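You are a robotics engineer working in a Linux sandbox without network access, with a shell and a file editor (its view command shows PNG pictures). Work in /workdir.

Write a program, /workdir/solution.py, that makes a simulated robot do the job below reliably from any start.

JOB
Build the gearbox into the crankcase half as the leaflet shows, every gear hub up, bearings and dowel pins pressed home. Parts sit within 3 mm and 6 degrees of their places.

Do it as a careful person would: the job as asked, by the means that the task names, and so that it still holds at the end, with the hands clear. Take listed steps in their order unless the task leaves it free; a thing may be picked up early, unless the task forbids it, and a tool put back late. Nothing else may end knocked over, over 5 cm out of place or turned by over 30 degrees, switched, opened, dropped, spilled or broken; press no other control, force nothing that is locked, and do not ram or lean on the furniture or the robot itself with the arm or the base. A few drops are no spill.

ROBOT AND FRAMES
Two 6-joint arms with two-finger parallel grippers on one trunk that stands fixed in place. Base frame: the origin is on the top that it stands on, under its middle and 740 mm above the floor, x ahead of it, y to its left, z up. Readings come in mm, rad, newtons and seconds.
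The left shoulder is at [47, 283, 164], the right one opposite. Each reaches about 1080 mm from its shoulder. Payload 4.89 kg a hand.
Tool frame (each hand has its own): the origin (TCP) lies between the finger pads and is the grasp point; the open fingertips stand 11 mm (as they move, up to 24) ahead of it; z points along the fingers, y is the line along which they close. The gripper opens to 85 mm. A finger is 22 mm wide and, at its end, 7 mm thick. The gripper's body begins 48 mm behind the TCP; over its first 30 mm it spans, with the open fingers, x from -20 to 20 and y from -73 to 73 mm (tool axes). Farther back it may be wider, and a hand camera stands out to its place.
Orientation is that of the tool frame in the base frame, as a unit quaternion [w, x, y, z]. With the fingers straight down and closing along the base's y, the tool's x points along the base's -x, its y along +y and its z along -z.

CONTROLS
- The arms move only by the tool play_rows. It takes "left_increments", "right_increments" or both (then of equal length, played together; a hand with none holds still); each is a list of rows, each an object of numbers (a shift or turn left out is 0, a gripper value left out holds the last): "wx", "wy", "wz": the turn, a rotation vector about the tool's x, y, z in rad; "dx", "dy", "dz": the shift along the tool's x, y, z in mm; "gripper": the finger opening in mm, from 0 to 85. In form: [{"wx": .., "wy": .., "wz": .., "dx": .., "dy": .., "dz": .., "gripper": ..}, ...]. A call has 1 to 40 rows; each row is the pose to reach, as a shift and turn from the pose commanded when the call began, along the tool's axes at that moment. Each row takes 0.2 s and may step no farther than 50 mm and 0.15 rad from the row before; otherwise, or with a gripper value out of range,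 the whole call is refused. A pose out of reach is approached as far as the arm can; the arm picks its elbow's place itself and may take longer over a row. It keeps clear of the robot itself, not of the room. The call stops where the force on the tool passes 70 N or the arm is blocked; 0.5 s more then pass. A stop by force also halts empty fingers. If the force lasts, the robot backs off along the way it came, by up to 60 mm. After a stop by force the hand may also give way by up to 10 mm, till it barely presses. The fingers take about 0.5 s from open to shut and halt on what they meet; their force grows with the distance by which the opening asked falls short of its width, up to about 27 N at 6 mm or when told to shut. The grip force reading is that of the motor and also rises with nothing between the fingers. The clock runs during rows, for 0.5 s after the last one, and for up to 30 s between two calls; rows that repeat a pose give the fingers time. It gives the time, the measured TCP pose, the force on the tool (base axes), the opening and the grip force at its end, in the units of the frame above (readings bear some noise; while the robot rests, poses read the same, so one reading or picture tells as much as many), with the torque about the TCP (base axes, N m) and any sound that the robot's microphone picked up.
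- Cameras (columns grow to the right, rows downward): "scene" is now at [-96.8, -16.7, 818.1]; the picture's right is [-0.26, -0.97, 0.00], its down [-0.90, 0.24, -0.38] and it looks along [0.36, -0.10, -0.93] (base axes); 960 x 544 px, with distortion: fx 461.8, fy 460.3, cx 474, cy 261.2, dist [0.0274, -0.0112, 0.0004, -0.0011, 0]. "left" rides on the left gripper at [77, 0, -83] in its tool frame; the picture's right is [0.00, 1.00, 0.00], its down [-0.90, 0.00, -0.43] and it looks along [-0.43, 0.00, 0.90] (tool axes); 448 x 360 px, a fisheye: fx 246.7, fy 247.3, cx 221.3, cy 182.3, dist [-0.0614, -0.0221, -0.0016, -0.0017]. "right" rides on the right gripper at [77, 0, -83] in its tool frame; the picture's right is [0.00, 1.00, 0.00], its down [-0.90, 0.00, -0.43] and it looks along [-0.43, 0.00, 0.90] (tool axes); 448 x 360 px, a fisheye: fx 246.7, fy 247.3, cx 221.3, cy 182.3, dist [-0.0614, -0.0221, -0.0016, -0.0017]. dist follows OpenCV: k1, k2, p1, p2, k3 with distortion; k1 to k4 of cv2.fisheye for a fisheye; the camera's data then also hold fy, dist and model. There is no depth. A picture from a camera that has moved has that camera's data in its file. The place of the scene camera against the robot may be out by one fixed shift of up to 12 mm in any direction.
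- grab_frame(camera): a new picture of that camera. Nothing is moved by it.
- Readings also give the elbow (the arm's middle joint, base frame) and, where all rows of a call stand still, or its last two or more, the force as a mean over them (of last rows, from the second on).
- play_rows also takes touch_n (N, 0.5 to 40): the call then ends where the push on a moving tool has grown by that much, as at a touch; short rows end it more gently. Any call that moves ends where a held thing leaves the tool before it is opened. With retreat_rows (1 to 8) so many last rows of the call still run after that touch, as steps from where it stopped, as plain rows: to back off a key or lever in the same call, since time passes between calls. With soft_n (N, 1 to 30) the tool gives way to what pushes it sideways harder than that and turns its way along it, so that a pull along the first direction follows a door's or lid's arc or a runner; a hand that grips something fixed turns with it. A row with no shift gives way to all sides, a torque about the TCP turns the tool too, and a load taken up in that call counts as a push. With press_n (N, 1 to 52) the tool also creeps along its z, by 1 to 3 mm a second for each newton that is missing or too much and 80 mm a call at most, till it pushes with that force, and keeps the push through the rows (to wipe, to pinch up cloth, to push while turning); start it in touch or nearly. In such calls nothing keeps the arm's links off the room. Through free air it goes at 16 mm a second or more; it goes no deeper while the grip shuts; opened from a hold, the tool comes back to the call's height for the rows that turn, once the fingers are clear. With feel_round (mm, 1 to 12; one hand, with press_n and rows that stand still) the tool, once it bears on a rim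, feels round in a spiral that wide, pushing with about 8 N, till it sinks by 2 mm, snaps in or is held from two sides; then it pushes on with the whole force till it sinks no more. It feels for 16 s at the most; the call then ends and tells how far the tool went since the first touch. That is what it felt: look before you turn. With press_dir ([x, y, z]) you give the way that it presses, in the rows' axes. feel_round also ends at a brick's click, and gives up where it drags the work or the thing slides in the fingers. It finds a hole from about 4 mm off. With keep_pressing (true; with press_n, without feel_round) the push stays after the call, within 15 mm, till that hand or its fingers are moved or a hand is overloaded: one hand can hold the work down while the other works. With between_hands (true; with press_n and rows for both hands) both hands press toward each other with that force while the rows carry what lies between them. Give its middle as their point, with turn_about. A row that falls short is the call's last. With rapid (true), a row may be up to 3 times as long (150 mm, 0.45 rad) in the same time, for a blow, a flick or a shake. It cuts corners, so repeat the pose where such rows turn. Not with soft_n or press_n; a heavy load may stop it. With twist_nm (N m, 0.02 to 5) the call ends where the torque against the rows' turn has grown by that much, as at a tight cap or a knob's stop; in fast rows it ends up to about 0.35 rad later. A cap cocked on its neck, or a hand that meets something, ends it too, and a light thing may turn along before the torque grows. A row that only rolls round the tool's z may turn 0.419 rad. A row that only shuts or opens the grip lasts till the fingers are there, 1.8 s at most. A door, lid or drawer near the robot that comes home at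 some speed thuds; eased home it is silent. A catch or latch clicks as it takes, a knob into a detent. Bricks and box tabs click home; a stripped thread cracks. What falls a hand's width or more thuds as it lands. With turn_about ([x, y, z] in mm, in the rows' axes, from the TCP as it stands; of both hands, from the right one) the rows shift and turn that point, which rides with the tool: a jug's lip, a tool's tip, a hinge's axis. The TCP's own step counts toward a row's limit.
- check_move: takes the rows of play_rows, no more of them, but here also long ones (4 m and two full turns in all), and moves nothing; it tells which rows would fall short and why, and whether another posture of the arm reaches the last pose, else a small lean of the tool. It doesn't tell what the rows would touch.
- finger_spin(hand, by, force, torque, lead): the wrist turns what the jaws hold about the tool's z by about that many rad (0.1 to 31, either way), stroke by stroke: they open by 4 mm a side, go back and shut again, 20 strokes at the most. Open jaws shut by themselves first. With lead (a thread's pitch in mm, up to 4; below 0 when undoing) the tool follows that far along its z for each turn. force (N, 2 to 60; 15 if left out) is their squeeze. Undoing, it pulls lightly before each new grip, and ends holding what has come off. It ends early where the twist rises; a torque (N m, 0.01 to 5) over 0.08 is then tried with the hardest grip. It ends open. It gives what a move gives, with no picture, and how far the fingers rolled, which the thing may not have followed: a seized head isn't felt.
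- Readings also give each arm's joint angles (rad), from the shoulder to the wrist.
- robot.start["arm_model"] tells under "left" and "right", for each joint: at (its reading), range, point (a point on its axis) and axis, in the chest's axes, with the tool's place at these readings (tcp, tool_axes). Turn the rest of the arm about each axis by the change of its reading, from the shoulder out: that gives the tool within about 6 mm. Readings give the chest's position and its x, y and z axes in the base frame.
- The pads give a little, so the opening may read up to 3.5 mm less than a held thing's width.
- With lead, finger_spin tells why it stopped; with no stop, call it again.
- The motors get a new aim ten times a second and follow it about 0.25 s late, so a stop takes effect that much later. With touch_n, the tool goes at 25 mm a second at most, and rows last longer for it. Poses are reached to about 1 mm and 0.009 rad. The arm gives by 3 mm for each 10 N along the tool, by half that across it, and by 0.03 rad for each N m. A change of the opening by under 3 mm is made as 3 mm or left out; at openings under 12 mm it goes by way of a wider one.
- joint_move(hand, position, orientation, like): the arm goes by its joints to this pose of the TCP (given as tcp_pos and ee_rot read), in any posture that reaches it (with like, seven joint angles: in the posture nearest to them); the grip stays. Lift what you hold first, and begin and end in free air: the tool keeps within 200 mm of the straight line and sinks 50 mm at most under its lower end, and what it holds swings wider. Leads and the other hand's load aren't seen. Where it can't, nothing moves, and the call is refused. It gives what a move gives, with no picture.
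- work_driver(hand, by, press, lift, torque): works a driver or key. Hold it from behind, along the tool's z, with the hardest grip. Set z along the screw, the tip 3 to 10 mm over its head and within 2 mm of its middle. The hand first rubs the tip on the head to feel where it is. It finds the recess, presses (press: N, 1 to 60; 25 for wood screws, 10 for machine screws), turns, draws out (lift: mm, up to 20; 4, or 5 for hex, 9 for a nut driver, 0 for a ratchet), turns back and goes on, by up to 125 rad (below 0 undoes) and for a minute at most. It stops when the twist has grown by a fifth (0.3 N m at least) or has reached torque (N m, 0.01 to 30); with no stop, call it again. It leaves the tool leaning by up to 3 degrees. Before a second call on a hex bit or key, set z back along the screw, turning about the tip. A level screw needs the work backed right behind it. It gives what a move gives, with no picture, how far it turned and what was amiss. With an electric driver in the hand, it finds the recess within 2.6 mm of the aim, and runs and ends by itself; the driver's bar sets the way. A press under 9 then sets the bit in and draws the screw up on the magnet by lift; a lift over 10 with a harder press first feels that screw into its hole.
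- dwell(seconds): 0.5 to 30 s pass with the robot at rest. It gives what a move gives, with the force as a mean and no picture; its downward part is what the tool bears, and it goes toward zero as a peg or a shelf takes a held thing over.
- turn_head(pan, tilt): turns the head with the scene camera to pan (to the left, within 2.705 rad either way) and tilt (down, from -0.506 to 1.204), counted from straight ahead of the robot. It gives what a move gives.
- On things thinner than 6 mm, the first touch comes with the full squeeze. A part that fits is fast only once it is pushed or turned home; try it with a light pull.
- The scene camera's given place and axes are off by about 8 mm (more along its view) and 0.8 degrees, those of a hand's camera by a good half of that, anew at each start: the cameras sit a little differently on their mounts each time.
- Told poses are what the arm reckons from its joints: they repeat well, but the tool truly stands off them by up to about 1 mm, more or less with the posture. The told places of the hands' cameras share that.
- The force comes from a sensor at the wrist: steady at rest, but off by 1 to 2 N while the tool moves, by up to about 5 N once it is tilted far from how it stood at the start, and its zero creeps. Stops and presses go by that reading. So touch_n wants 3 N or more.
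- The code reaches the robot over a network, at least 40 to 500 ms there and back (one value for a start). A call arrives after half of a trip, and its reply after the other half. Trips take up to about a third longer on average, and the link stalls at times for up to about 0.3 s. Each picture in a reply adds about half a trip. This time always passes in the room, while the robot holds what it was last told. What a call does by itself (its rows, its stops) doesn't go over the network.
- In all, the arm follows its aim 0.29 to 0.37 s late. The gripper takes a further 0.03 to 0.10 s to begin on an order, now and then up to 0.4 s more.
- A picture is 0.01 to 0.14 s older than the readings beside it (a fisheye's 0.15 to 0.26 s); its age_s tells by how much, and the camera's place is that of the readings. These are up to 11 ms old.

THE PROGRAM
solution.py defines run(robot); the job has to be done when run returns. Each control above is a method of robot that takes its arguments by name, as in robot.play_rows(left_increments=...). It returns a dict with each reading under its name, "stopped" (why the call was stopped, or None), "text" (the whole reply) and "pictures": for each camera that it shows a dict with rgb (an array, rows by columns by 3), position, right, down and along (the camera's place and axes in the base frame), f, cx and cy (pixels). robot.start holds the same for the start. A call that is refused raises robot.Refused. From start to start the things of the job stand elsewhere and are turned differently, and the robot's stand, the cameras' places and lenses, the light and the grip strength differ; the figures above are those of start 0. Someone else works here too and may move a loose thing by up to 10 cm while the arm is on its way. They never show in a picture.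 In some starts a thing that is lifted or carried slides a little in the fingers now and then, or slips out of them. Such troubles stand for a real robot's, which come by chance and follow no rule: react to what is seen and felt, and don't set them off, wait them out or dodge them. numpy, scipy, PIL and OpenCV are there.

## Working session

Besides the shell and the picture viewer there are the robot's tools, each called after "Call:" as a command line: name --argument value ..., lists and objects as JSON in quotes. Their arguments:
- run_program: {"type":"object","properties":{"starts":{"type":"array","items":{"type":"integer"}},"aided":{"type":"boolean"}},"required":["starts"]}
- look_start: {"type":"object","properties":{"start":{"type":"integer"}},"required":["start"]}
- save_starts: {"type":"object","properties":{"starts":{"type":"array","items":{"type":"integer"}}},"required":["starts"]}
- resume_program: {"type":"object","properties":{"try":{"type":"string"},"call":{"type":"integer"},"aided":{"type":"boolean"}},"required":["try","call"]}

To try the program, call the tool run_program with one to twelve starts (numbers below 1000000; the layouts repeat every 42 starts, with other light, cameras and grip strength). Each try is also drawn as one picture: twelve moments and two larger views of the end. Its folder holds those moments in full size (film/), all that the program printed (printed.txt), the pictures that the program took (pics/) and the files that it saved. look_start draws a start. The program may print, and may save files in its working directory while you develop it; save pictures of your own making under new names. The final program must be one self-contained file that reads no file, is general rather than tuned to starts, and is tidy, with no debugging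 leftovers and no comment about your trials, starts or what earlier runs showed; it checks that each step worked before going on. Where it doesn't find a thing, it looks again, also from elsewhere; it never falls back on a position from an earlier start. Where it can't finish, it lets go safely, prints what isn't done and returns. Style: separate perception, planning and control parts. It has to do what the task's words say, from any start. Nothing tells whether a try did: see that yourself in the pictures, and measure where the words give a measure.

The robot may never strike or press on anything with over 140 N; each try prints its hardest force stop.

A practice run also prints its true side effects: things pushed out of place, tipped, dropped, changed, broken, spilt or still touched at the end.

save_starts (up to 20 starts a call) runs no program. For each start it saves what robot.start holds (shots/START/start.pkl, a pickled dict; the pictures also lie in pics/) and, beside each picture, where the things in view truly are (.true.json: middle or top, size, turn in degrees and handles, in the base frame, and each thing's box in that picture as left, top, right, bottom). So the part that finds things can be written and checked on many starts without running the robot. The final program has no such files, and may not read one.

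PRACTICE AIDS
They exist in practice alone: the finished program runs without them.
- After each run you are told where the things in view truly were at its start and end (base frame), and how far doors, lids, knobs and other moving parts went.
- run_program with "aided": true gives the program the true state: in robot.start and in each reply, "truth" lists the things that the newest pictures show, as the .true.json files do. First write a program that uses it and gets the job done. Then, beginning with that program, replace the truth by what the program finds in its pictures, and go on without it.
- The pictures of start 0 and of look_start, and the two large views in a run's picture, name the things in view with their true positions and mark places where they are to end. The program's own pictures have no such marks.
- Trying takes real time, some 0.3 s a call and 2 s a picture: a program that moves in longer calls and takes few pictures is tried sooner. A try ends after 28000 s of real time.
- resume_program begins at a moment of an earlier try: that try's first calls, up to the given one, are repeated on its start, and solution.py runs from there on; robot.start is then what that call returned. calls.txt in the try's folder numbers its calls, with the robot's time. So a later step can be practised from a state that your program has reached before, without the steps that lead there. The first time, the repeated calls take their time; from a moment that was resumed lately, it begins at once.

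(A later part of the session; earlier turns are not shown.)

```bash
cd /workdir && cat src/c_picture.py src/f_plan.py
```

```text
# ======================================================================================
# Perception
# ======================================================================================

class Picture:
    """A picture with its camera: maps points of the room to pixels."""

    def __init__(self, data, camera):
        self.camera = camera
        self.rgb = np.asarray(data["rgb"], np.float32)
        self.focal = np.array([data["f"], data.get("fy", data["f"])], float)
        self.centre = np.array([data["cx"], data["cy"]], float)
        self.dist = np.array(data.get("dist", np.zeros(5)), float)
        self.fisheye = data.get("model") == "fisheye"
        u, _, v = np.linalg.svd(np.array([data["right"], data["down"], data["along"]], float).T)
        self.told = self.pose = Pose(np.array(data["position"], float), u @ v)
        self.usable = np.ones(self.rgb.shape[:2], np.uint8)
        if self.fisheye:
            self.usable = cv2.erode((blur(self.rgb.max(2), 2) > 9).astype(np.uint8), np.ones((9, 9), np.uint8))

    def correct(self, mount):
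        """Allow for the camera's error on its mount: a shift and a turn in its own axes."""
        self.pose = self.told @ Pose(mount[:3], from_rotvec(mount[3:]))
        return self

    def project(self, points):
        local = (np.asarray(points, float) - self.pose.p) @ self.pose.R
        x, y, z, k = local[..., 0], local[..., 1], local[..., 2], self.dist
        if self.fisheye:
            radius = np.hypot(x, y) + 1e-9
            angle = np.minimum(np.arctan2(radius, z), 1.35)
            a2 = angle ** 2
            scale = angle * (1 + a2 * (k[0] + a2 * (k[1] + a2 * (k[2] + a2 * k[3])))) / radius
            u, v = x * scale, y * scale
        else:
            z = np.maximum(z, np.hypot(x, y) / 1.6 + 1e-9)
            x, y = x / z, y / z
            r2 = x * x + y * y
            gain = 1 + r2 * (k[0] + r2 * (k[1] + r2 * k[4]))
            u = x * gain + 2 * k[2] * x * y + k[3] * (r2 + 2 * x * x)
            v = y * gain + k[2] * (r2 + 2 * y * y) + 2 * k[3] * x * y
        return np.stack([u, v], -1) * self.focal + self.centre

    def sample(self, image, points, how=cv2.INTER_LINEAR):
        """Values of an image of this picture's size at an (n, m, 3) array of points."""
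        return cv2.remap(image, self.project(points).astype(np.float32), None, how)

    def sees(self, points):
        return self.sample(self.usable, points, cv2.INTER_NEAREST) > 0

    def hide(self, centres, radii):
        """Mark what these balls cover as not to be used."""
        rays = centres - self.pose.p
        far = norm(rays)
        rays, spread = rays / far[:, None], np.arcsin(np.minimum(radii / far, 1))
        ahead = (np.arccos(rays @ self.pose.R[:, 2]) - spread < 1.1) & (radii < 0.9 * far)
        across = np.cross(rays, self.pose.R[:, 0] + 0.01)
        across /= norm(across)[:, None]
        rings = circle(1.0, 12)[:, :2] @ np.stack([across, np.cross(rays, across)], 1)
        rings = rays[:, None] * np.cos(spread)[:, None, None] + rings * np.sin(spread)[:, None, None]
        for ring in self.project(self.pose.p + 100 * rings[ahead]):
            cv2.fillConvexPoly(self.usable, cv2.convexHull(ring.astype(np.int32)), 0)

    def onto_level(self, points, z=0.0):
        """Where points appear on the level plane at height z."""
        eye = self.pose.p
        rays = np.asarray(points, float) - eye
        return eye + rays * (z - eye[2]) / np.minimum(rays[..., 2:], -1.0)


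def blur(image, sigma):
    return cv2.GaussianBlur(image, (0, 0), sigma)


def peak(scores):
    """The highest score of a map and its place, between cells."""
    row, column = np.unravel_index(np.argmax(scores), scores.shape)
    place = np.array([column, row], float)
    for axis, line in enumerate((scores[row, max(column - 1, 0):column + 2],
                                 scores[max(row - 1, 0):row + 2, column])):
        if len(line) == 3 and line[0] + line[2] < 2 * line[1]:
            place[axis] += 0.5 * (line[0] - line[2]) / (line[0] + line[2] - 2 * line[1])
    return float(scores[row, column]), place


def rim_pattern(yaw, step):
    """The rim's bright face as seen from above, turned by yaw."""
    grid = Grid((0, 0), 122, step)
    turn = rot(2, yaw)[:2, :2].T
    discs = lambda places, radius: [(circle(radius)[:, :2] + place) @ turn for place in places]
    face = grid.draw([rim_outline() @ turn] + discs(BOLT_HOLES, 6.6) + discs(DOWEL_HOLES, 9.5))
    return face - grid.draw([rim_outline(RIM_WIDTH) @ turn] + discs(BOLT_HOLES, 2.6) + discs(DOWEL_HOLES, 5.3))


def find_rim(picture, middle, half, yaws, step):
    """The crankcase's pose in one picture, and how well its rim matches there."""
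    ridges = lambda image: blur(image, 1.0 / step) - blur(image, 4.0 / step)
    grid = Grid(middle, np.add(half, 122), step, RIM_Z)
    points = grid.points()
    seen = picture.sees(points)
    detail = ridges(np.log(picture.sample(picture.rgb.mean(2), points) + 8))
    detail = (np.tanh(detail / 0.06) * seen).astype(np.float32)
    best = (-1.0, None)
    for yaw in yaws:
        pattern = ridges(rim_pattern(yaw, step))
        score, place = peak(cv2.matchTemplate(detail, pattern / np.abs(pattern).sum(), cv2.TM_CCORR))
        if score > best[0]:
            best = (score, level_pose(*grid.place(*(place + len(pattern) // 2)), yaw))
    return best


def find_bolt_holes(picture, case):
    """The rim's bolt holes near where this pose of the crankcase puts them: [(place in the case, pixel)]."""
    grey = np.log(picture.rgb.mean(2) + 8)
    rays = circle(1.0, 24)
    design = np.c_[rays[:, :2], np.ones(len(rays))]
    found = []
    for hole in BOLT_HOLES:
        place = at_height(hole, RIM_Z)
        centre = case.apply(place)
        if not picture.sees((centre + 5 * rays)[None]).all():
            continue
        for span in (2.2, 1.3, 1.0):
            radii = 2.55 + np.arange(-span, span + 0.01, 0.1)
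            values = picture.sample(np.exp(grey), centre + rays[:, None] * radii[:, None], cv2.INTER_CUBIC)
            edges = radii[cv2.GaussianBlur(np.gradient(values, axis=1), (9, 1), 2).argmax(1)]
            weights = np.ones(len(rays))
            for _ in range(4):
                fit = np.linalg.lstsq(design * weights[:, None], edges * weights, rcond=None)[0]
                errors = np.abs(edges - design @ fit)
                weights = 1 / np.sqrt(1 + (errors / 0.2) ** 2)
            centre = centre + [fit[0], fit[1], 0]
        inner, outer = picture.sample(grey, centre + np.array([1.0, 4.3])[:, None, None] * rays)
        if np.median(errors) < 0.17 and abs(fit[2] - 2.55) < 0.5 and np.percentile(outer, 10) > inner.mean() + 0.3:
            found.append((place, picture.project(centre)))
    return found


def calibrate(pictures, case):
    """A hand camera's error on its mount and the crankcase's pose, from views of the rim all round."""
    mount = np.zeros(6)
    for _ in range(2):
        seen = []
        for picture in pictures:
            score, pose = find_rim(picture.correct(mount), case.p, 30, [case.yaw], 1.0)
            holes = find_bolt_holes(picture, pose) if score > 0.3 else []
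            if len(holes) >= 3:
                seen.append((picture, *map(np.array, zip(*holes))))
        if len(seen) < 3:
            raise Trouble("the crankcase's rim is not seen well enough")

        def errors(values):
            pose = level_pose(*values[6:])
            misses = [picture.correct(values[:6]).project(pose.apply(places)) - pixels
                      for picture, places, pixels in seen]
            return np.r_[np.concatenate(misses).ravel(), values[:3] / 10, values[3:6] / 0.015]

        fit = least_squares(errors, np.r_[mount, case.p[:2], case.yaw], loss="soft_l1", f_scale=0.5,
                            x_scale=[1, 1, 1, 0.005, 0.005, 0.005, 1, 1, 0.01])
        mount, case = fit.x[:6], level_pose(*fit.x[6:])
    if np.median(np.abs(fit.fun)) > 0.7:
        raise Trouble("the views of the crankcase's rim disagree")
    return mount, case


def refit_case(picture, case):
    """The crankcase's pose as this one picture shows it, which takes out the arm's small errors."""
    holes = find_bolt_holes(picture, case)
    if len(holes) < 3:
        return case
    places, pixels = map(np.array, zip(*holes))
    errors = lambda values: np.r_[(picture.project((case @ level_pose(*values)).apply(places)) - pixels).ravel(),
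                                  values / [6, 6, 0.01, 4]]
    return case @ level_pose(*least_squares(errors, np.zeros(4), loss="soft_l1", f_scale=0.4, x_scale=[1, 1, 0.01, 1]).x)


# ======================================================================================
# Planning
# ======================================================================================

TURNS = np.arange(0, 360, 10) * DEG
LOOK_LIFTS = (75.0, 32.0)       # heights over a grasp from which the hand looks at the part
HANDY = 14.0                    # a move that costs less is made without more ado
POSTURE_WEIGHTS = np.array([400, 1, 1, 250, 250, 110.0])    # mm of travel that each unit counts as
PARKED = [np.array([swing, 80.0, 670.0, 0.0, np.pi / 2, 0.0]) for swing in np.arange(-2.5, 2.6, 0.5)]


@dataclass
class Move:
    """A part taken by one hand and brought somewhere."""
    hand: str
    grasp: Pose         # the tool where it takes the part
    held: Part          # the part in the tool's frame
    goal: Pose          # the part where it is let go
    cost: float
    fits: bool = True   # into the crankcase, or else onto the table


def opening_for(kind):
    return kind.grip + 18


def grasp_poses(part, turns, tilts):
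    """Tool poses that take a part between level pads, the hand leaning by tilts about the closing line."""
    kind = part.kind
    R = rot(2, turns) @ rot(1, tilts) @ DOWN
    slope, tip = np.sin(tilts), fingertip(kind.grip)
    if part.lying:
        # The axis crosses the pads' middle as near to their ends as the table allows.
        spot = part.pose.apply([0, 0, 0.62 * kind.height if kind is DRUM else 0.5 * kind.height])
        depth = np.minimum((kind.radius - 1.2 - 11 * np.abs(slope)) / np.cos(tilts), 11.0)
        return Pose(spot + R[..., 2] * (depth - tip)[..., None], R)
    shift = np.clip(slope * 24, -6, 6)      # the pads' low corner is brought toward the part's axis
    rise = kind.grip_z + np.abs(slope) * 11 - slope * shift
    end = part.pose.p + rise[..., None] * UP + R[..., 0] * shift[..., None]
    return Pose(end - tip * R[..., 2], R)


def held_as(part, tool):
    """A part in the tool's frame once the jaws have shut on it.

    They centre it and turn a lying part straight. Round parts count as turned with the hand,
    and a dowel's foot is the end that points away from the hand.
    """
    kind, pose = part.kind, tool.inverse() @ part.pose
    if not kind.jaws:
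        middle, axis = pose.apply(kind.height / 2 * UP), pose.R[:, 2]
        if part.lying:
            axis = np.sign(axis[0]) * np.array([tool.R[2, 2], 0, -tool.R[2, 0]]) * np.sign(tool.R[2, 2])
        if kind is DOWEL and axis[2] > 1e-6:
            axis = -axis
        R = rot(1, np.arctan2(axis[0], axis[2]))
        pose = Pose(middle - kind.height / 2 * R[:, 2], R)
    return Part(kind, Pose(pose.p * [1, 0, 1], pose.R))


def shortfall(gap, wanted):
    return np.maximum(wanted - gap, 0)


class Planner:
    """Chooses hands, grasps, postures and routes in a room."""

    def __init__(self, room):
        self.room = room
        self.hands = []         # those whose cameras are calibrated
        self.random = np.random.default_rng(0)

    # ---- postures

    def parked(self, hand):
        return [posture for posture in PARKED if self.room.arm_gap(hand, posture[None])[0] > 0]

    def column_gaps(self, hand, tools, lifts, width, skip=None):
        """Room to spare for the arm and for the hand, [lift, tool], as tools rise straight up."""
        raised = Pose(tools.p + np.reshape(lifts, (-1, 1, 1)) * UP,
                      np.broadcast_to(tools.R, (len(lifts),) + tools.R.shape))
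        postures = posture_of(hand, raised)
        arm = self.room.arm_gap(hand, postures)
        things = np.full(arm.shape, -99.0)
        free = arm > -10
        if free.any():
            balls = Body(hand, postures[free]).balls(1)
            beside = [self.room.arms_gap(hand, balls, idle) for idle in self.parked(other(hand))]
            arm[free] = np.minimum(arm[free], np.max(beside, axis=0))
            things[free] = self.room.hand_gap(raised[free], width, skip=skip)
        return arm, things

    def idle_posture(self, hand, tools, now):
        """Where the other arm is to stand while this hand passes these poses; now, if that will do."""
        balls = Body(hand, np.array([posture_of(hand, tool) for tool in tools])).balls(1)
        gap = lambda idle: self.room.arms_gap(hand, balls, idle).min()
        choices = self.parked(other(hand))
        enough = min(max(map(gap, choices)) - 1, 30)
        if gap(now) >= enough:
            return now
        return max(choices, key=lambda idle: min(gap(idle), 60) - 5 * abs(idle[0] - now[0]))

    # ---- grasps and places

    def grasps(self, hand, part, tilts, skews=(0,)):
        """The ways to take a part, cheapest first, as (cost, tilt, tool). Skewed jaws turn a lying part straight."""
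        turns = part.yaw + (np.r_[skews, np.add(skews, 180)] * DEG if part.lying else TURNS)
        turns, tilts = (a.ravel() for a in np.meshgrid(turns, np.array(tilts) * DEG))
        tools = grasp_poses(part, turns, tilts)
        lifts = (0.0, 6.0) + LOOK_LIFTS
        arm, things = self.column_gaps(hand, tools, lifts, opening_for(part.kind) + 2, skip=part)
        arm, things = arm.min(0), np.minimum(things[0] + 6 * (things[0] > 0), things[1:].min(0))
        cost = 0.3 * shortfall(arm, 15) + 2 * shortfall(arm, 0) + 0.8 * shortfall(things, 8)
        cost += 15 * np.abs(wrap(turns - part.yaw, np.pi)) * part.lying
        return [(cost[i], tilts[i], tools[i]) for i in np.argsort(cost) if arm[i] > -8 and things[i] > 0.5]

    def fittings(self, hand, step, held):
        """The ways to fit a held part, cheapest first, as (cost, pose of the part where it is let go)."""
        kind = step.kind
        seats = self.room.seat(step, turn=[0.0] if kind.jaws else TURNS)
        tools = seats @ held.pose.inverse()
        travel = step.entry - step.seat
        lifts = np.r_[np.linspace(0, travel, 9), travel + 14, SHAFT_TOP + 12 - step.seat]
        arm, things = self.column_gaps(hand, tools, lifts, kind.grip + 8)
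        things = np.minimum.accumulate(things[::-1])[::-1]
        level = np.argmax(things > 1.0, axis=0)
        each = np.arange(len(level))
        drop, things, arm = lifts[level], things[level, each], arm.min(0)
        cost = 0.3 * shortfall(arm, 15) + 2 * shortfall(arm, 0) + 0.8 * shortfall(things, 5) + 0.4 * drop
        allowed = {"gear": min(35, max(travel - 30, 0)), "fork": 6}.get(kind.family, 0)
        return [(cost[i], seats[i].moved(drop[i] * UP)) for i in np.argsort(cost)
                if arm[i] > -8 and things[i] > 1.0 and drop[i] <= allowed]

    def direct_moves(self, part, step):
        """Moves that take the part and fit it in one go, cheapest first."""
        moves = []
        best_tilt = 45 if part.lying else 0
        for hand in self.hands:
            known = {}
            for cost, tilt, tool in self.grasps(hand, part, (-55, -45, -35, 35, 45, 55) if part.lying else (0,)):
                held = held_as(part, tool)
                if held.pose.R[2, 2] > -0.5:
                    continue
                key = tuple(held.pose.R.round(2).ravel() + 0.0)
                if key not in known:
                    known[key] = self.fittings(hand, step, held)[:1]
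                moves += [Move(hand, tool, held, goal, cost + more + 0.2 * abs(abs(tilt) / DEG - best_tilt))
                          for more, goal in known[key]]
        return sorted(moves, key=lambda move: move.cost)

    def open_spots(self, part):
        """Free places on the table for a part, the handiest first."""
        room = self.room
        x, y = np.meshgrid(np.arange(-140, 200, 20.0), np.arange(-420, 460, 20.0))
        spots = room.case.apply(np.c_[x.ravel(), y.ravel(), np.zeros(x.size)])
        size = 36 if part.kind.jaws or part.kind is DRUM else part.kind.radius
        free = np.minimum(room.leaflet_distance(spots) - 30, norm(spots - room.case.apply([20, 0, 0])) - 120)
        for x, y, radius, _ in room.columns(part):
            free = np.minimum(free, norm(spots - [x, y, 0]) - radius)
        bases = np.array([norm(spots - at_height(SHOULDER_AT @ flip, 0)) for flip in (np.eye(3), MIRROR)])
        cost = (shortfall(free - size, 55) + 0.5 * shortfall(bases.min(0), 330) + shortfall(norm(spots), 190)
                + 0.03 * norm(spots - part.middle))
        chosen = []
        for i in np.argsort(cost):
            if free[i] - size > 15 and all(norm(spots[i] - spot) > 70 for spot in chosen):
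                chosen.append(spots[i])
        return chosen[:8]

    def set_downs(self, hand, part, tool, spot):
        """Poses in which this grasp can put the part down on a spot, roomiest first."""
        turned = rot(2, TURNS)
        resting = tool @ held_as(part, tool).pose
        offset = resting.p - at_height(Part(part.kind, resting).middle, 0)
        goals = Pose(spot + turned @ offset, turned @ resting.R)
        tools = goals @ held_as(part, tool).pose.inverse()
        arm, things = self.column_gaps(hand, tools, (0, 6, 60), opening_for(part.kind), skip=part)
        arm, things = arm.min(0), np.minimum(things[0] + 6 * (things[0] > 0), things[1:].min(0))
        return [goals[i] for i in np.argsort(-np.minimum(arm, 40)) if arm[i] > 2 and things[i] > 3]

    def shifting_moves(self, part, step):
        """Moves that bring an awkward part to a spot from where it can be fitted, cheapest first."""
        skews = (-30, -15, 0, 15, 30) if part.kind is DOWEL else (0,)
        grasps = [(cost + 0.3 * abs(tilt) / DEG, hand, tool) for hand in self.hands
                  for cost, tilt, tool in self.grasps(hand, part, range(-40, 41, 10), skews)]
        spots = self.open_spots(part)
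        for cost, hand, tool in sorted(grasps, key=lambda grasp: grasp[0])[:12]:
            for spot in spots:
                goals = self.set_downs(hand, part, tool, spot)
                handy = (goal for goal in goals[::3][:5 if part.lying or part.kind.jaws else 1]
                         if self.cost_from(part, goal, step) < HANDY)
                goal = next(handy, None)
                if goal is not None:
                    yield Move(hand, tool, held_as(part, tool), goal, cost, fits=False)
                    break

    def cost_from(self, part, pose, step):
        """What it would cost to fit the part if it lay at this pose."""
        pose, part.pose = part.pose, pose
        moves = self.direct_moves(part, step)
        part.pose = pose
        return moves[0].cost if moves else np.inf

    def moves(self, part, step):
        """All moves worth trying for a step, the best first."""
        direct = self.direct_moves(part, step)
        yield from [move for move in direct if move.cost < HANDY][:8]
        yield from self.shifting_moves(part, step)
        yield from [move for move in direct if move.cost >= HANDY][:8]

    def presses(self, step, width):
        """Hands and upright tool poses with the fingertips on top of a fitted part, cheapest first."""
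        top = self.room.seat(step, step.seat + step.kind.height + 1.5).p
        tools = Pose(top + fingertip(width) * UP + np.zeros((len(TURNS), 3)), rot(2, TURNS) @ DOWN)
        found = []
        for hand in self.hands:
            arm, things = self.column_gaps(hand, tools, (0.0, 15.0, 40.0), width)
            arm, things = arm.min(0), things.min(0)
            cost = 0.3 * shortfall(arm, 15) + 2 * shortfall(arm, 0) + 0.8 * shortfall(things, 8)
            found += [(cost[i], hand, tools[i].moved(-1.5 * UP)) for i in np.flatnonzero((arm > -8) & (things > 0.5))]
        return sorted(found, key=lambda choice: choice[0])

    # ---- views

    def views(self, hand, target, distances, tilts, width=85.0):
        """Tool poses from which the hand's camera looks at a point, as (room to spare, tool)."""
        turns, tilts, distances = (a.ravel() for a in np.meshgrid(TURNS, np.array(tilts) * DEG, distances))
        R = rot(2, turns) @ rot(1, tilts) @ DOWN
        tools = Pose(target - (R @ CAMERA_IN_TOOL.R[:, 2]) * distances[:, None] - R @ CAMERA_IN_TOOL.p, R)
        arm, things = self.column_gaps(hand, tools, (0.0,), width)
        spare = np.minimum(arm[0], things[0] - 20) - 99 * ((R @ CAMERA_IN_TOOL.R[:, 2])[:, 2] > -0.65)
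        return [(spare[i], tools[i]) for i in np.flatnonzero(spare > 2)]

    def views_round(self, hand, target, count):
        """Views of a point with the fingers as upright as may be, spread over the wrist's range."""
        for tilts, distances in (((0,), (205, 250)), ((-15, 0, 15), (205, 250)), (range(-60, 61, 15), (230, 300))):
            tools = [tool for _, tool in self.views(hand, target, np.array(distances, float), tilts)]
            turns = np.array([posture_of(hand, tool)[5] for tool in tools])
            if len(tools) >= count and np.ptp(turns) > 2.5:
                break
        if not tools:
            return []
        spread = min(np.ptp(turns), 2 * np.pi * (count - 1) / count)
        wanted = (turns.min() + turns.max()) / 2 + np.linspace(-spread / 2, spread / 2, count)
        heights = np.array([tool.p[2] for tool in tools])
        return [tools[np.argmin(np.abs(turns - turn) + 0.002 * (-1) ** k * heights)] for k, turn in enumerate(wanted)]

    # ---- routes

    def route(self, hand, start, goal, idle, width, held=None):
        """Postures from start to goal between which the arm can go straight. Raises Trouble if there are none."""
        ends = np.array([start, goal])

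        def gaps(postures):
            things = self.room.hand_gap(Body(hand, postures).tool, width, held)
            return np.stack([self.room.arm_gap(hand, postures, idle), things - 12], -1)

        owed = np.clip(1.0 - gaps(ends), 0, 200)

        def free(postures):
            # Close to an end the arm may be as tight as it is there.
            near = np.clip(1.5 - norm((postures[:, None] - ends) * POSTURE_WEIGHTS) / 100, 0, 1)
            return np.all(gaps(postures) + (near[..., None] * owed).max(1) >= 0, axis=-1)

        def passable(a, b):
            count = int(norm((b - a) * POSTURE_WEIGHTS) / 10) + 2
            return free(np.linspace(a, b, count)).all()

        if passable(start, goal):
            return [start, goal]
        for wildness in (0.0, 1.0, 2.0):
            nodes = self.waypoints(start, goal, wildness, held is not None)
            nodes = np.vstack([ends, nodes[free(nodes)]])
            lengths = norm((nodes[:, None] - nodes) * POSTURE_WEIGHTS) + 40
            sound = set()
            for _ in range(250):
                before = dijkstra(lengths, indices=1, return_predecessors=True)[1]
                if before[0] < 0:
                    break
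                path = [0]
                while path[-1] != 1:
                    path.append(before[path[-1]])
                for edge in set(zip(path, path[1:])) - sound:
                    if passable(*nodes[list(edge)]):
                        sound.add(edge)
                    else:
                        lengths[edge] = lengths[edge[::-1]] = 0
                if sound.issuperset(zip(path, path[1:])):
                    return list(nodes[path])
        raise Trouble(f"the {hand} arm has no way there")

    def waypoints(self, start, goal, wildness, holding):
        """Postures to go by: above and beside the straight way, and scattered more widely if asked."""
        nodes = []
        for share, turned in ((0, 0), (0, 1), (0.5, 0.5), (1, 0), (1, 1)):
            base = start + (goal - start) * [share, share, share, turned, turned, turned]
            nodes += [base + [0, out, up, 0, 0, 0] for out in (-120, 0, 120) for up in (0, 50, 120, 220, 350)]
        nodes = np.array(nodes)
        spread = wildness * np.array([0.3, 90, 60, 0.1 if holding else 0.25, 0.1 if holding else 0.25, 0.5])
        return np.vstack([nodes, nodes + self.random.normal(size=nodes.shape) * spread]) if wildness else nodes
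```

```bash
cd /workdir && cat src/g_control.py src/h_job.py
```

```text
# ======================================================================================
# Control
# ======================================================================================

ROW_KEYS = ("dx", "dy", "dz", "wx", "wy", "wz")


def eased(count):
    """Shares of a way, row by row, that start and end gently."""
    ramp = np.minimum(np.arange(1, count + 1), np.arange(count, 0, -1)).clip(0, 3)
    return np.cumsum(ramp) / ramp.sum()


class Arm:
    """One arm: its readings, the pose that it is aiming at, and its moves."""

    def __init__(self, robot, hand):
        self.robot, self.hand = robot, hand
        self.mount = np.zeros(6)        # its camera's error
        self.held = None                # the part in its fingers, in the tool's frame
        self.zero = np.zeros(3)
        self.read(robot.start)
        self.aim = self.pose

    def read(self, reply):
        w, x, y, z = reply[f"{self.hand}_ee_rot"]
        self.pose = Pose(np.array(reply[f"{self.hand}_tcp_pos"], float), Rotation.from_quat([x, y, z, w]).as_matrix())
        self.force = np.array(reply[f"{self.hand}_force"], float)
        self.width = reply[f"{self.hand}_width"]
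        self.heard = str(reply.get("heard") or "")

    @property
    def posture(self):
        return posture_of(self.hand, self.aim)

    @property
    def push(self):
        """The force on the tool since the last tare."""
        return self.force - self.zero

    def tare(self):
        self.zero = self.force

    def rows(self, poses, grip=None):
        rows = []
        for pose in poses:
            step = self.aim.inverse() @ pose
            row = dict(zip(ROW_KEYS, map(float, np.r_[step.p, to_rotvec(step.R)])))
            rows.append(row if grip is None else dict(row, gripper=float(grip)))
        return {f"{self.hand}_increments": rows}

    def play(self, poses, grip=None, **options):
        """Go through these poses, one a row. Returns False if a touch or anything else cut the way short."""
        poses = list(poses)
        while poses:
            count = next((k for k, pose in enumerate(poses[:40]) if norm(to_rotvec(self.aim.R.T @ pose.R)) > 2.8), 40)
            batch, poses = poses[:count], poses[count:]
            reply = self.robot.play_rows(**self.rows(batch, grip), **options)
            self.read(reply)
            if any("out of reach" in key for key in reply):
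                self.aim = self.pose
                raise Trouble(f"the {self.hand} arm fell short")
            if reply["stopped"]:
                self.aim = self.aim_after_stop([self.aim] + batch)
                return False
            self.aim = batch[-1]
        return True

    def aim_after_stop(self, poses):
        """The aim stays on the way that was being gone, as far beyond the tool as the arm has given."""
        place = self.pose.p - self.give()
        dense = [a.toward(b, share) for a, b in zip(poses, poses[1:]) for share in np.linspace(0, 1, 6)]
        nearest = min(dense, key=lambda pose: norm(pose.p - place) + 100 * norm(to_rotvec(pose.R.T @ self.pose.R)))
        return nearest if norm(nearest.p - place) < 2.5 else Pose(place, self.pose.R)

    def give(self):
        """How far the present push bends the arm."""
        return self.pose.R @ (self.pose.R.T @ self.push * [0.15, 0.15, 0.3])

    def line(self, goal, step=30.0, grip=None, **options):
        """Go straight to a pose, by at most so many mm a row."""
        length = max(norm(goal.p - self.aim.p), norm(to_rotvec(self.aim.R.T @ goal.R)) * step / 0.1)
        count = int(length / step) + 1
        shares = np.arange(1, count + 1) / count if step < 6 else eased(count + 2 * (length > 8))
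        return self.play([self.aim.toward(goal, share) for share in shares], grip, **options)

    def shift(self, by, step=30.0, grip=None, **options):
        return self.line(self.aim.moved(by), step, grip, **options)

    def follow(self, postures, pace, grip=None):
        """Go along a route, slowing at its corners; pace is the share of the top speed."""
        poses = []
        for start, end in zip(postures, postures[1:]):
            dense = np.linspace(start, end, 50)
            tools = Body(self.hand, dense).tool
            turns = Rotation.from_matrix(np.swapaxes(tools.R[:-1], 1, 2) @ tools.R[1:]).magnitude()
            efforts = np.max([norm(np.diff(tools.p, axis=0)) / 46, turns / 0.14,
                              np.abs(np.diff(joints_of(dense), axis=0)).max(1) / 0.2], axis=0)
            efforts = np.r_[0, np.cumsum(efforts + 1e-9)]
            shares = np.interp(eased(int(efforts[-1] / pace) + 3) * efforts[-1], efforts, np.linspace(0, 1, 50))
            poses += [Body(self.hand, start + share * (end - start)).tool for share in shares]
        if not self.play(poses, grip):
            raise Trouble(f"the {self.hand} arm was stopped on its way")
        self.realign(0.3)

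    def realign(self, share):
        """In free air, draw the reckoned aim toward the measured pose, so that errors do not add up."""
        self.aim = self.aim.toward(self.pose, share)

    def settle(self, goal):
        """Bring the measured pose to the goal."""
        for _ in range(2):
            miss = Pose(goal.p - self.pose.p, goal.R @ self.pose.R.T)
            if norm(miss.p) < 0.3 and norm(to_rotvec(miss.R)) < 0.008:
                break
            self.line(Pose(self.aim.p + miss.p, miss.R @ self.aim.R))

    def set_grip(self, width):
        self.play([self.aim] * 2, width)

    def can_reach(self, poses):
        """Whether the robot itself would let this arm go through these poses."""
        return "fall short" not in self.robot.check_move(**self.rows(poses))["text"]

    # ---- work by touch

    @property
    def foot(self):
        """The height of the held part's foot."""
        return (self.pose @ self.held.pose).p[2]

    def sink(self, foot, limit, step=2.0):
        """Lower the held part to this height unless it takes more than limit newtons. True if it got there."""
        self.shift((foot - (self.aim @ self.held.pose).p[2]) * UP, step, touch_n=limit)
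        if self.width < self.held.kind.grip - 3:
            raise Trouble(f"the {self.held.kind.name} has slipped out")
        return self.foot < foot + 1.5

    def lean(self, force):
        """Bear down with about this force."""
        self.shift((self.push[2] - force) * 0.3 * UP, 1.5)

    def yield_sideways(self, gain):
        self.shift(np.clip(self.push * [gain, gain, 0], -2, 2))

    def feel_round(self, centre, radius, pitch):
        """Slide the held part in a widening spiral under a light push. True as soon as it sinks."""
        self.lean(4.0)
        level = self.foot
        for inner in np.arange(0.0, radius, pitch):
            count = int(np.clip(2 * np.pi * (inner + pitch) / pitch, 8, 20))
            shares = np.arange(1, count + 1) / count
            ring = at_height(centre, self.aim.p[2]) + (inner + pitch * shares)[:, None] * heading(2 * np.pi * shares)
            free = self.play([Pose(point, self.aim.R) for point in ring], touch_n=5)
            print('      ring',round(inner,1),free,round(self.foot,1),self.push.round(1))
            if not free or self.foot < level - 0.7:
                return True
        return False

    def thread(self, foot, limit, radius, pitch):
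        """Work the held part down to this height, onto a shaft or into a hole. True if it got there."""
        centre, blocked = self.aim.p.copy(), []
        for _ in range(10):
            if self.sink(foot, limit):
                if norm(self.push[:2]) > 2:
                    self.yield_sideways(0.17)
                return True
            self.lean(limit - 2)
            print('      lean',round(self.foot,1),(self.pose.p-centre)[:2].round(1),self.push.round(1))
            tries = sum(abs(level - self.foot) < 0.6 for level in blocked)
            blocked.append(self.foot)
            if tries >= 4:
                break
            if self.push[2] > limit - 5 and (norm(self.push[:2]) < 1.6 or tries == 2):
                if not self.feel_round(centre, radius, pitch):
                    break
            else:
                self.yield_sideways(0.25)
        return False

    def press(self, force):
        """Bear down on what lies under the fingertips, harder and harder. Returns the height of the tips."""
        self.tare()
        self.shift(-14 * UP, 2.0, touch_n=5)
        for _ in range(6):
            if self.push[2] > force - 4:
                break
            self.shift((self.push[2] - force) * 0.3 * UP, 1.5)
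            print('      press',round(self.pose.p[2] - fingertip(self.width),1),self.push.round(1),self.heard)
        return self.pose.p[2] - fingertip(self.width)


# ======================================================================================
# The job
# ======================================================================================

class Job:
    def __init__(self, robot):
        self.robot = robot
        self.arms = {hand: Arm(robot, hand) for hand in HANDS}
        self.cases = {}         # the crankcase's pose as each arm reckons it
        self.room = self.planner = None

    # ---- looking

    def picture(self, camera, reply=None):
        """A picture with the robot's own parts marked out."""
        reply = reply or self.robot.grab_frame(camera=camera)
        picture = Picture(reply["pictures"][camera], camera)
        if camera in HANDS:
            picture.correct(self.arms[camera].mount)
        for hand, arm in self.arms.items():
            centres, radii = Body(hand, posture_of(hand, arm.pose)).balls(0, 7 if hand == camera else 13)
            picture.hide(centres, radii + 8)
        if camera in HANDS:
            arm = self.arms[camera]
            balls = hand_balls(arm.width)
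            balls = balls[balls[:, 2] > -70]
            picture.hide(arm.pose.apply(balls[:, :3]), balls[:, 3] + 5)
        return picture

    def find_case(self):
        pictures = [self.picture(camera, self.robot.start) for camera in ("scene",) + HANDS]
        yaws = np.arange(-21, 22, 3) * DEG
        score, case = max((find_rim(picture, (250, 50), (200, 480), yaws, 2.0) for picture in pictures),
                          key=lambda found: found[0])
        self.room = Room(case)
        self.planner = Planner(self.room)

    def calibrate_hand(self, hand):
        pictures = []
        for tool in self.planner.views_round(hand, self.room.case.apply(CASE_MIDDLE), 5):
            self.travel(hand, tool)
            pictures.append(self.picture(hand))
        self.arms[hand].mount, self.cases[hand] = calibrate(pictures, self.room.case)
        self.room.case = self.cases[hand]
        self.planner.hands.append(hand)
        return [picture.correct(self.arms[hand].mount) for picture in pictures]

    # ---- getting about

    def go_to(self, hand, posture, grip=None):
        arm = self.arms[hand]
        if norm((posture - arm.posture) * POSTURE_WEIGHTS) > 0.5:
            route = self.planner.route(hand, arm.posture, posture, self.arms[other(hand)].posture,
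                                       max(arm.width, grip or 0), arm.held)
            arm.follow(route, 0.7 if arm.held else 1.0, grip)

    def make_way(self, hand, tools):
        """Park the other arm where it lets this hand pass these poses."""
        idle = self.arms[other(hand)]
        posture = self.planner.idle_posture(hand, tools, idle.posture)
        self.go_to(idle.hand, posture)

    def travel(self, hand, tool, grip=None, also=()):
        self.make_way(hand, [tool, *also])
        self.go_to(hand, posture_of(hand, tool), grip)

    def park(self, hand):
        swing = self.arms[hand].posture[0]
        self.go_to(hand, min(self.planner.parked(hand), key=lambda posture: abs(posture[0] - swing)))

    # ---- taking a part

    def take(self, part, move):
        """Pick the part up, looking at it on the way down."""
        arm, kind, grasp = self.arms[move.hand], part.kind, move.grasp
        self.travel(arm.hand, grasp.moved(LOOK_LIFTS[0] * UP), opening_for(kind), also=[grasp])
        for lift in LOOK_LIFTS:
            if lift < LOOK_LIFTS[0]:
                arm.line(grasp.moved(lift * UP))
            found = self.locate(arm.hand, part)
            if found is None:
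                self.room.loose.remove(part)
                raise Trouble(f"the {kind.name} is not where it was")
            turn = wrap(found.yaw - part.yaw) if kind.jaws or part.lying else 0.0
            shift = norm(found.middle - part.middle)
            grasp = Pose(found.middle, rot(2, turn)) @ grasp.moved(-part.middle)
            part.pose = found.pose
            if shift > 9 or abs(turn) > 15 * DEG:
                raise Trouble(f"the {kind.name} lies otherwise than thought")
        arm.settle(grasp.moved(LOOK_LIFTS[-1] * UP))
        arm.tare()
        lowered = arm.shift((4 - LOOK_LIFTS[-1]) * UP, 5.0, kind.grip + 9, touch_n=4)
        if lowered:
            arm.shift((-7 if kind.taken_by_hub else -4) * UP, 1.5, touch_n=3)
        if arm.pose.p[2] > grasp.p[2] + 2:
            raise Trouble(f"the fingers met something beside the {kind.name}")
        held = held_as(part, Pose(at_height(arm.pose.p, grasp.p[2]), arm.pose.R) if kind.taken_by_hub else arm.pose)
        arm.set_grip(0)
        print('   grasp dz',round(arm.pose.p[2]-grasp.p[2],1),arm.push.round(1))
        if abs(arm.width - kind.grip) > 2.5:
            arm.set_grip(opening_for(kind))
            raise Trouble(f"the grip on the {kind.name} is not right")
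        self.room.loose.remove(part)
        arm.held = held
        arm.shift(LOOK_LIFTS[0] * UP, 20.0)

    def set_down(self, move):
        arm = self.arms[move.hand]
        tool = move.goal @ arm.held.pose.inverse()
        self.travel(arm.hand, tool.moved(60 * UP), also=[tool])
        arm.line(tool.moved(6 * UP), 15.0)
        arm.tare()
        arm.shift(-8 * UP, 1.0, touch_n=3)
        part = Part(arm.held.kind, move.goal)
        arm.set_grip(opening_for(part.kind))
        arm.held = None
        self.room.loose.append(part)
        arm.shift(LOOK_LIFTS[0] * UP)

    # ---- fitting a part

    def carry_over(self, step, move):
        """Bring the held part over its place, just above where it enters."""
        arm = self.arms[move.hand]
        tool_at = lambda z: move.goal.moved((z - move.goal.p[2]) * UP) @ arm.held.pose.inverse()
        high = tool_at(SHAFT_TOP + 12 if step.kind is not DOWEL else step.entry + 14)
        self.travel(arm.hand, high, also=[tool_at(move.goal.p[2])])
        look = max(step.entry, SHAFT_TOP * bool(step.kind.jaws)) + 8
        arm.line(tool_at(look), 15.0)
        picture = self.picture(arm.hand)
        case = refit_case(picture, self.cases[arm.hand])
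        self.check_held(picture, arm)
        seat = Pose(at_height(case.apply(at_height(step.place, 0)), look),
                    rot(2, case.yaw + step.yaw) if step.kind.jaws else move.goal.R)
        arm.settle(seat @ arm.held.pose.inverse())
        arm.tare()

    def let_go(self, arm):
        kind, arm.held = arm.held.kind, None
        arm.set_grip(kind.grip + 8)

    def fit(self, step, move):
        arm, kind = self.arms[move.hand], step.kind
        self.carry_over(step, move)
        end = move.goal.p[2]
        through = {"gear": SHOULDER - 10, "dowel": step.entry - 4}.get(kind.family, step.entry - 7)
        if not arm.thread(through, 10, 4.0, 0.8):
            print('   NOT THREADED')
        print('   on',round(arm.foot,1),arm.push.round(1),arm.robot.last['time'])
        if kind.jaws:
            arm.sink(step.seat + 9, 8, 5.0)
            print('   hub?',round(arm.foot,1),arm.push.round(1))
            arm.sink(step.seat - 1, 4, 1.0)
        else:
            arm.sink(end - (4 if kind.family in ("drum", "dowel") else 1), 8, 5.0 if kind.family == "gear" else 2.0)
        print('   down',round(arm.foot,1),end,arm.push.round(1),arm.heard)
        if kind.family in ("drum", "dowel", "bearing"):
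            arm.lean(12); print('   lean',round(arm.foot,1),arm.push.round(1),arm.heard); arm.lean(0)
        self.let_go(arm)
        arm.shift(((SHAFT_TOP if kind is not DOWEL else 75) + 10 + fingertip(arm.width) - arm.aim.p[2]) * UP)
        if kind.family in ("bearing", "dowel"):
            self.press_home(step, arm)
        self.room.built.append(step)

    def press_home(self, step, arm):
        width = 2 * step.kind.bore + 6 if step.kind.bore else 0.0
        if step.kind.bore:
            tool = Pose(at_height(arm.aim.p, step.seat + step.kind.height + fingertip(width)), arm.aim.R)
            arm.set_grip(width)
        else:
            nearness = lambda choice: choice[0] + 5 * (choice[1] != arm.hand) + 0.01 * norm(
                (posture_of(choice[1], choice[2]) - self.arms[choice[1]].posture) * POSTURE_WEIGHTS)
            _, hand, tool = min(self.planner.presses(step, width), key=nearness)
            arm = self.arms[hand]
            print('   before press',self.tell(step.kind,hand))
            self.travel(hand, tool.moved(40 * UP), width)
        arm.line(tool.moved(11 * UP), 10.0)
        top = arm.press(42)
        arm.shift(45 * UP)

    def do_step(self, step):
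        for attempt in range(4):
            parts = [part for part in self.room.loose if part.kind is step.kind]
            move, part = next(((move, part) for part in parts for move in self.planner.moves(part, step)))
            print(step.kind.name,move.hand,'fits',move.fits,round(move.cost,1),self.robot.last['time'])
            try:
                self.take(part, move)
                self.robot.tag='held '+step.kind.name
                if move.fits:
                    self.fit(step, move)
                    print('   =>',self.tell(step.kind,move.hand))
                    return
                self.set_down(move)
            except Trouble as trouble:
                print('  TROUBLE',trouble)
                self.recover(step, self.arms[move.hand])
```

```bash
cd /workdir && cat devrun.py solution.py build.py; ls runs; cat runs/016_start36/log.txt | cut -c1-220 | tail -60
```

```text
import sys; sys.path.insert(0,'/workdir')
import pickle,time,traceback
from sol import *
K={k.name:k for k in KINDS}
class Log:
    "robot wrapper that keeps pictures with truth and readings"
    def __init__(s,robot,verbose=False):
        s.r=robot; s.start=robot.start; s.Refused=robot.Refused; s.last=robot.start; s.shots=[]; s.truth={}; s.verbose=verbose; s.tag=''; s.n=0; s.note(robot.start)
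    def note(s,r):
        seen={}
        for t in r.get('truth') or []: seen.setdefault(t['name'],[]).append(t)
        for k,v in seen.items():
            if k!='dowel pin' or len(v)>=2 or k not in s.truth: s.truth[k]=v
        s.seen=seen
        for c,p in (r.get('pictures') or {}).items():
            s.shots.append(dict(cam=c,data=dict(p),truth=r.get('truth'),tag=s.tag,call=s.n,state={k:v for k,v in s.last.items() if k.startswith(('left_','right_'))}))
    def __getattr__(s,name):
        def f(**kw):
            r=getattr(s.r,name)(**kw); s.n+=1
            if 'left_tcp_pos' in r: s.last=r
            if r.get('pictures'): s.note(r)
            if name=='play_rows' and (s.verbose or (r['stopped'] and 'touch_n' not in kw)):
                h='left' if 'left_increments' in kw else 'right'
                print(f"   [{s.n}] {h[0]} n{len(kw[h+'_increments'])}",r[h+'_tcp_pos'],'F',r[h+'_force'],'w',r[h+'_width'],'t',r['time'],(r['stopped'] or '')[:100],r.get('heard') or '')
            return r
        return f
    def save(s,extra=None): pickle.dump((s.shots,extra),open('shots.pkl','wb'))
def part_of(t):
    k=K[t['name']]; c=np.array(t['centre'],float); y=t['yaw']*DEG
    if t['tilt']>45: return Part(k,lying_pose(k,c,y))
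    if k.jaws: c=c-24.5*heading(y)
    return Part(k,level_pose(c[0],c[1],y))
class Aided(Job):
    def setup(s):
        r=s.robot; s.find_case()
        for h in HANDS: s.park(h)
        r.tag='scene'; s.picture('scene'); r.tag='cal'
        for h in HANDS:
            try: s.calibrate_hand(h); s.park(h)
            except Trouble as e: print(h,e)
        s.room.loose=[part_of(t) for n,v in r.truth.items() if n in K for t in v]+[Part(BLOCK,s.room.case@level_pose(195,165))]
        for t in r.truth.get('gearbox leaflet',[]): s.room.leaflet=level_pose(*t['centre'][:2],(t['yaw']+90)*DEG)@level_pose(-96,0); s.room.leaflet_half=215
        print('case',{h:c.p.round(1) for h,c in s.cases.items()},len(s.room.loose))
    def locate(s,hand,part):
        s.robot.tag='look '+part.kind.name; s.picture(hand)
        c=[part_of(t) for t in s.robot.seen.get(part.kind.name,[])]
        c=[p for p in c if norm(p.middle-part.middle)<30]
        return c[0] if c else None
    def check_held(s,picture,arm):
        t=s.robot.seen.get(arm.held.kind.name,[]); e=Part(arm.held.kind,arm.pose@arm.held.pose)
        for t in t:
            if norm(t['centre']-e.middle)<40: print('   inhand',(arm.pose.R.T@(t['centre']-e.middle)).round(1),'tilt',t['tilt'],'yaw',round(wrap(t['yaw']*DEG-e.yaw)/DEG) if e.kind.jaws else '')
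        if arm.width<arm.held.kind.grip-3: raise Trouble('lost')
    def recover(s,step,arm):
        if arm.width<step.kind.grip-3: arm.held=None
        arm.shift((170-arm.aim.p[2])*UP); s.robot.tag='lost'; s.picture(arm.hand); print('   now',s.tell(step.kind)); s.picture('scene'); print('   now',s.tell(step.kind))
        s.room.loose=[p for p in s.room.loose if p.kind is not step.kind]+[p for p in map(part_of,s.robot.truth[step.kind.name]) if p.middle[2]<40]
    def tell(s,kind,hand=None):
        if hand: s.picture(hand)
        return [((s.room.case.inverse().apply(t['centre'])).round(1).tolist(),t['yaw'],t['tilt'],t['foot_top_z']) for t in s.robot.seen.get(kind.name,[])]
    def dump(s,name='job.pkl',**more):
        r=s.robot; s.robot=None
        for a in s.arms.values(): a.robot=None
        pickle.dump((s,more),open(name,'wb')); s.robot=r
        for a in s.arms.values(): a.robot=r
        print('dumped',name,'after call',r.n)
def load(name,r):
    j,more=pickle.load(open(name,'rb')); j.robot=r
    for a in j.arms.values(): a.robot=r
    return j,more
def foot(a): return (a.pose@a.held.pose).p[2]

def logged(f):
    def run(robot):
        out=sys.stdout; sys.stdout=open('log.txt','w',buffering=1); r=Log(robot); extra=None
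        try: extra=f(r)
        except Exception: traceback.print_exc(file=sys.stdout); print('CRASH',file=out)
        r.save(extra); sys.stdout=out
    return run
import sys; sys.path.insert(0,'/workdir')
from devrun import *
@logged
def run(r):
    j=Aided(r); j.setup(); j.dump('job_0.pkl')
    for i,step in enumerate(LEAFLET):
        j.do_step(step); j.dump(f'job_{i+1}.pkl')
    for h in HANDS: j.park(h)
import glob,sys
src=''.join(open(f).read() for f in sorted(glob.glob('/workdir/src/*.py')))
open('/workdir/sol.py','w').write(src)
if 'final' in sys.argv: open('/workdir/solution.py','w').write(src)
004_start6
005_start0
006_start0
007_start0
008_start0
009_start0
010_start0
011_start0
012_start0
013_start1
013_start10
014_start8
015_start16
015_start23
015_start31
016_start16
016_start2
016_start23
016_start31
016_start36
016_start9
      press 106.9 [-4.  -8.  30.3] snap
      press 106.9 [ -3.4 -10.2  37.8] 
   [326] r n1 [204.8, -18.1, 131.3] F [-0.7, -0.2, 4.2] w 20.9 t 580.2 stopped in row 1 (right hand): the held thing left the tool; the commanded pose is now the measured  
      press 107.0 [-0.5  0.1  5.7] 
      press 106.9 [-3.6 -7.3 35. ] 
      press 106.9 [-4.8 -9.8 40.5] 
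   [329] r n4 [204.2, -18.7, 158.5] F [-0.1, -0.6, -0.8] w 23.7 t 584.9 stopped in row 4 (right hand): the held thing left the tool; the commanded pose is now the measured  
   => [([0.3, -25.3, 101.0], 70.0, 0, [95.0, 107.0])]
dumped job_13.pkl after call 330
dowel pin right fits True 2.0 584.9
   grasp dz 0.3 [0.6 0.6 0.4]
  TROUBLE the grip on the dowel pin is not right
   now [([96.1, 229.4, 5.0], -76.0, 90, [0.0, 10.0]), ([143.4, 318.3, 5.0], -151.0, 90, [0.0, 10.0])]
   now [([96.1, 229.4, 5.0], -76.0, 90, [0.0, 10.0]), ([143.4, 318.3, 5.0], -151.0, 90, [0.0, 10.0])]
dowel pin right fits True 2.0 603.0
  TROUBLE the right arm has no way there
   now [([96.1, 229.4, 5.0], -76.0, 90, [0.0, 10.0]), ([143.4, 318.3, 5.0], -151.0, 90, [0.0, 10.0])]
   now [([96.1, 229.4, 5.0], -76.0, 90, [0.0, 10.0]), ([143.4, 318.3, 5.0], -151.0, 90, [0.0, 10.0])]
dowel pin right fits True 2.0 607.4
  TROUBLE the right arm has no way there
   now [([96.1, 229.4, 5.0], -76.0, 90, [0.0, 10.0]), ([143.4, 318.3, 5.0], -151.0, 90, [0.0, 10.0])]
   now [([96.1, 229.4, 5.0], -76.0, 90, [0.0, 10.0]), ([143.4, 318.3, 5.0], -151.0, 90, [0.0, 10.0])]
dowel pin right fits True 2.0 612.5
  TROUBLE the right arm has no way there
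   now [([96.1, 229.4, 5.0], -76.0, 90, [0.0, 10.0]), ([143.4, 318.3, 5.0], -151.0, 90, [0.0, 10.0])]
   now [([96.1, 229.4, 5.0], -76.0, 90, [0.0, 10.0]), ([143.4, 318.3, 5.0], -151.0, 90, [0.0, 10.0])]
dumped job_14.pkl after call 352
dowel pin right fits True 2.0 617.4
  TROUBLE the right arm has no way there
   now [([96.1, 229.4, 5.0], -76.0, 90, [0.0, 10.0]), ([143.4, 318.3, 5.0], -151.0, 90, [0.0, 10.0])]
   now [([96.1, 229.4, 5.0], -76.0, 90, [0.0, 10.0]), ([143.4, 318.3, 5.0], -151.0, 90, [0.0, 10.0])]
dowel pin right fits True 2.0 622.4
  TROUBLE the right arm has no way there
   now [([96.1, 229.4, 5.0], -76.0, 90, [0.0, 10.0]), ([143.4, 318.3, 5.0], -151.0, 90, [0.0, 10.0])]
   now [([96.1, 229.4, 5.0], -76.0, 90, [0.0, 10.0]), ([143.4, 318.3, 5.0], -151.0, 90, [0.0, 10.0])]
dowel pin right fits True 2.0 627.3
  TROUBLE the right arm has no way there
   now [([96.1, 229.4, 5.0], -76.0, 90, [0.0, 10.0]), ([143.4, 318.3, 5.0], -151.0, 90, [0.0, 10.0])]
   now [([96.1, 229.4, 5.0], -76.0, 90, [0.0, 10.0]), ([143.4, 318.3, 5.0], -151.0, 90, [0.0, 10.0])]
dowel pin right fits True 2.0 632.2
  TROUBLE the right arm has no way there
   now [([96.1, 229.4, 5.0], -76.0, 90, [0.0, 10.0]), ([143.4, 318.3, 5.0], -151.0, 90, [0.0, 10.0])]
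   now [([96.1, 229.4, 5.0], -76.0, 90, [0.0, 10.0]), ([143.4, 318.3, 5.0], -151.0, 90, [0.0, 10.0])]
dumped job_15.pkl after call 364
Traceback (most recent call last):
  File "/workdir/devrun.py", line 76, in run
    try: extra=f(r)
               ~^^^
  File "solution.py", line 8, in run
    for h in HANDS: j.park(h)
                    ~~~~~~^^^
  File "/workdir/sol.py", line 1241, in park
    self.go_to(hand, min(self.planner.parked(hand), key=lambda posture: abs(posture[0] - swing)))
    ~~~~~~~~~~^^^^^^^^^^^^^^^^^^^^^^^^^^^^^^^^^^^^^^^^^^^^^^^^^^^^^^^^^^^^^^^^^^^^^^^^^^^^^^^^^^^
  File "/workdir/sol.py", line 1225, in go_to
    route = self.planner.route(hand, arm.posture, posture, self.arms[other(hand)].posture,
  File "/workdir/sol.py", line 968, in route
    raise Trouble(f"the {hand} arm has no way there")
sol.Trouble: the right arm has no way there
```

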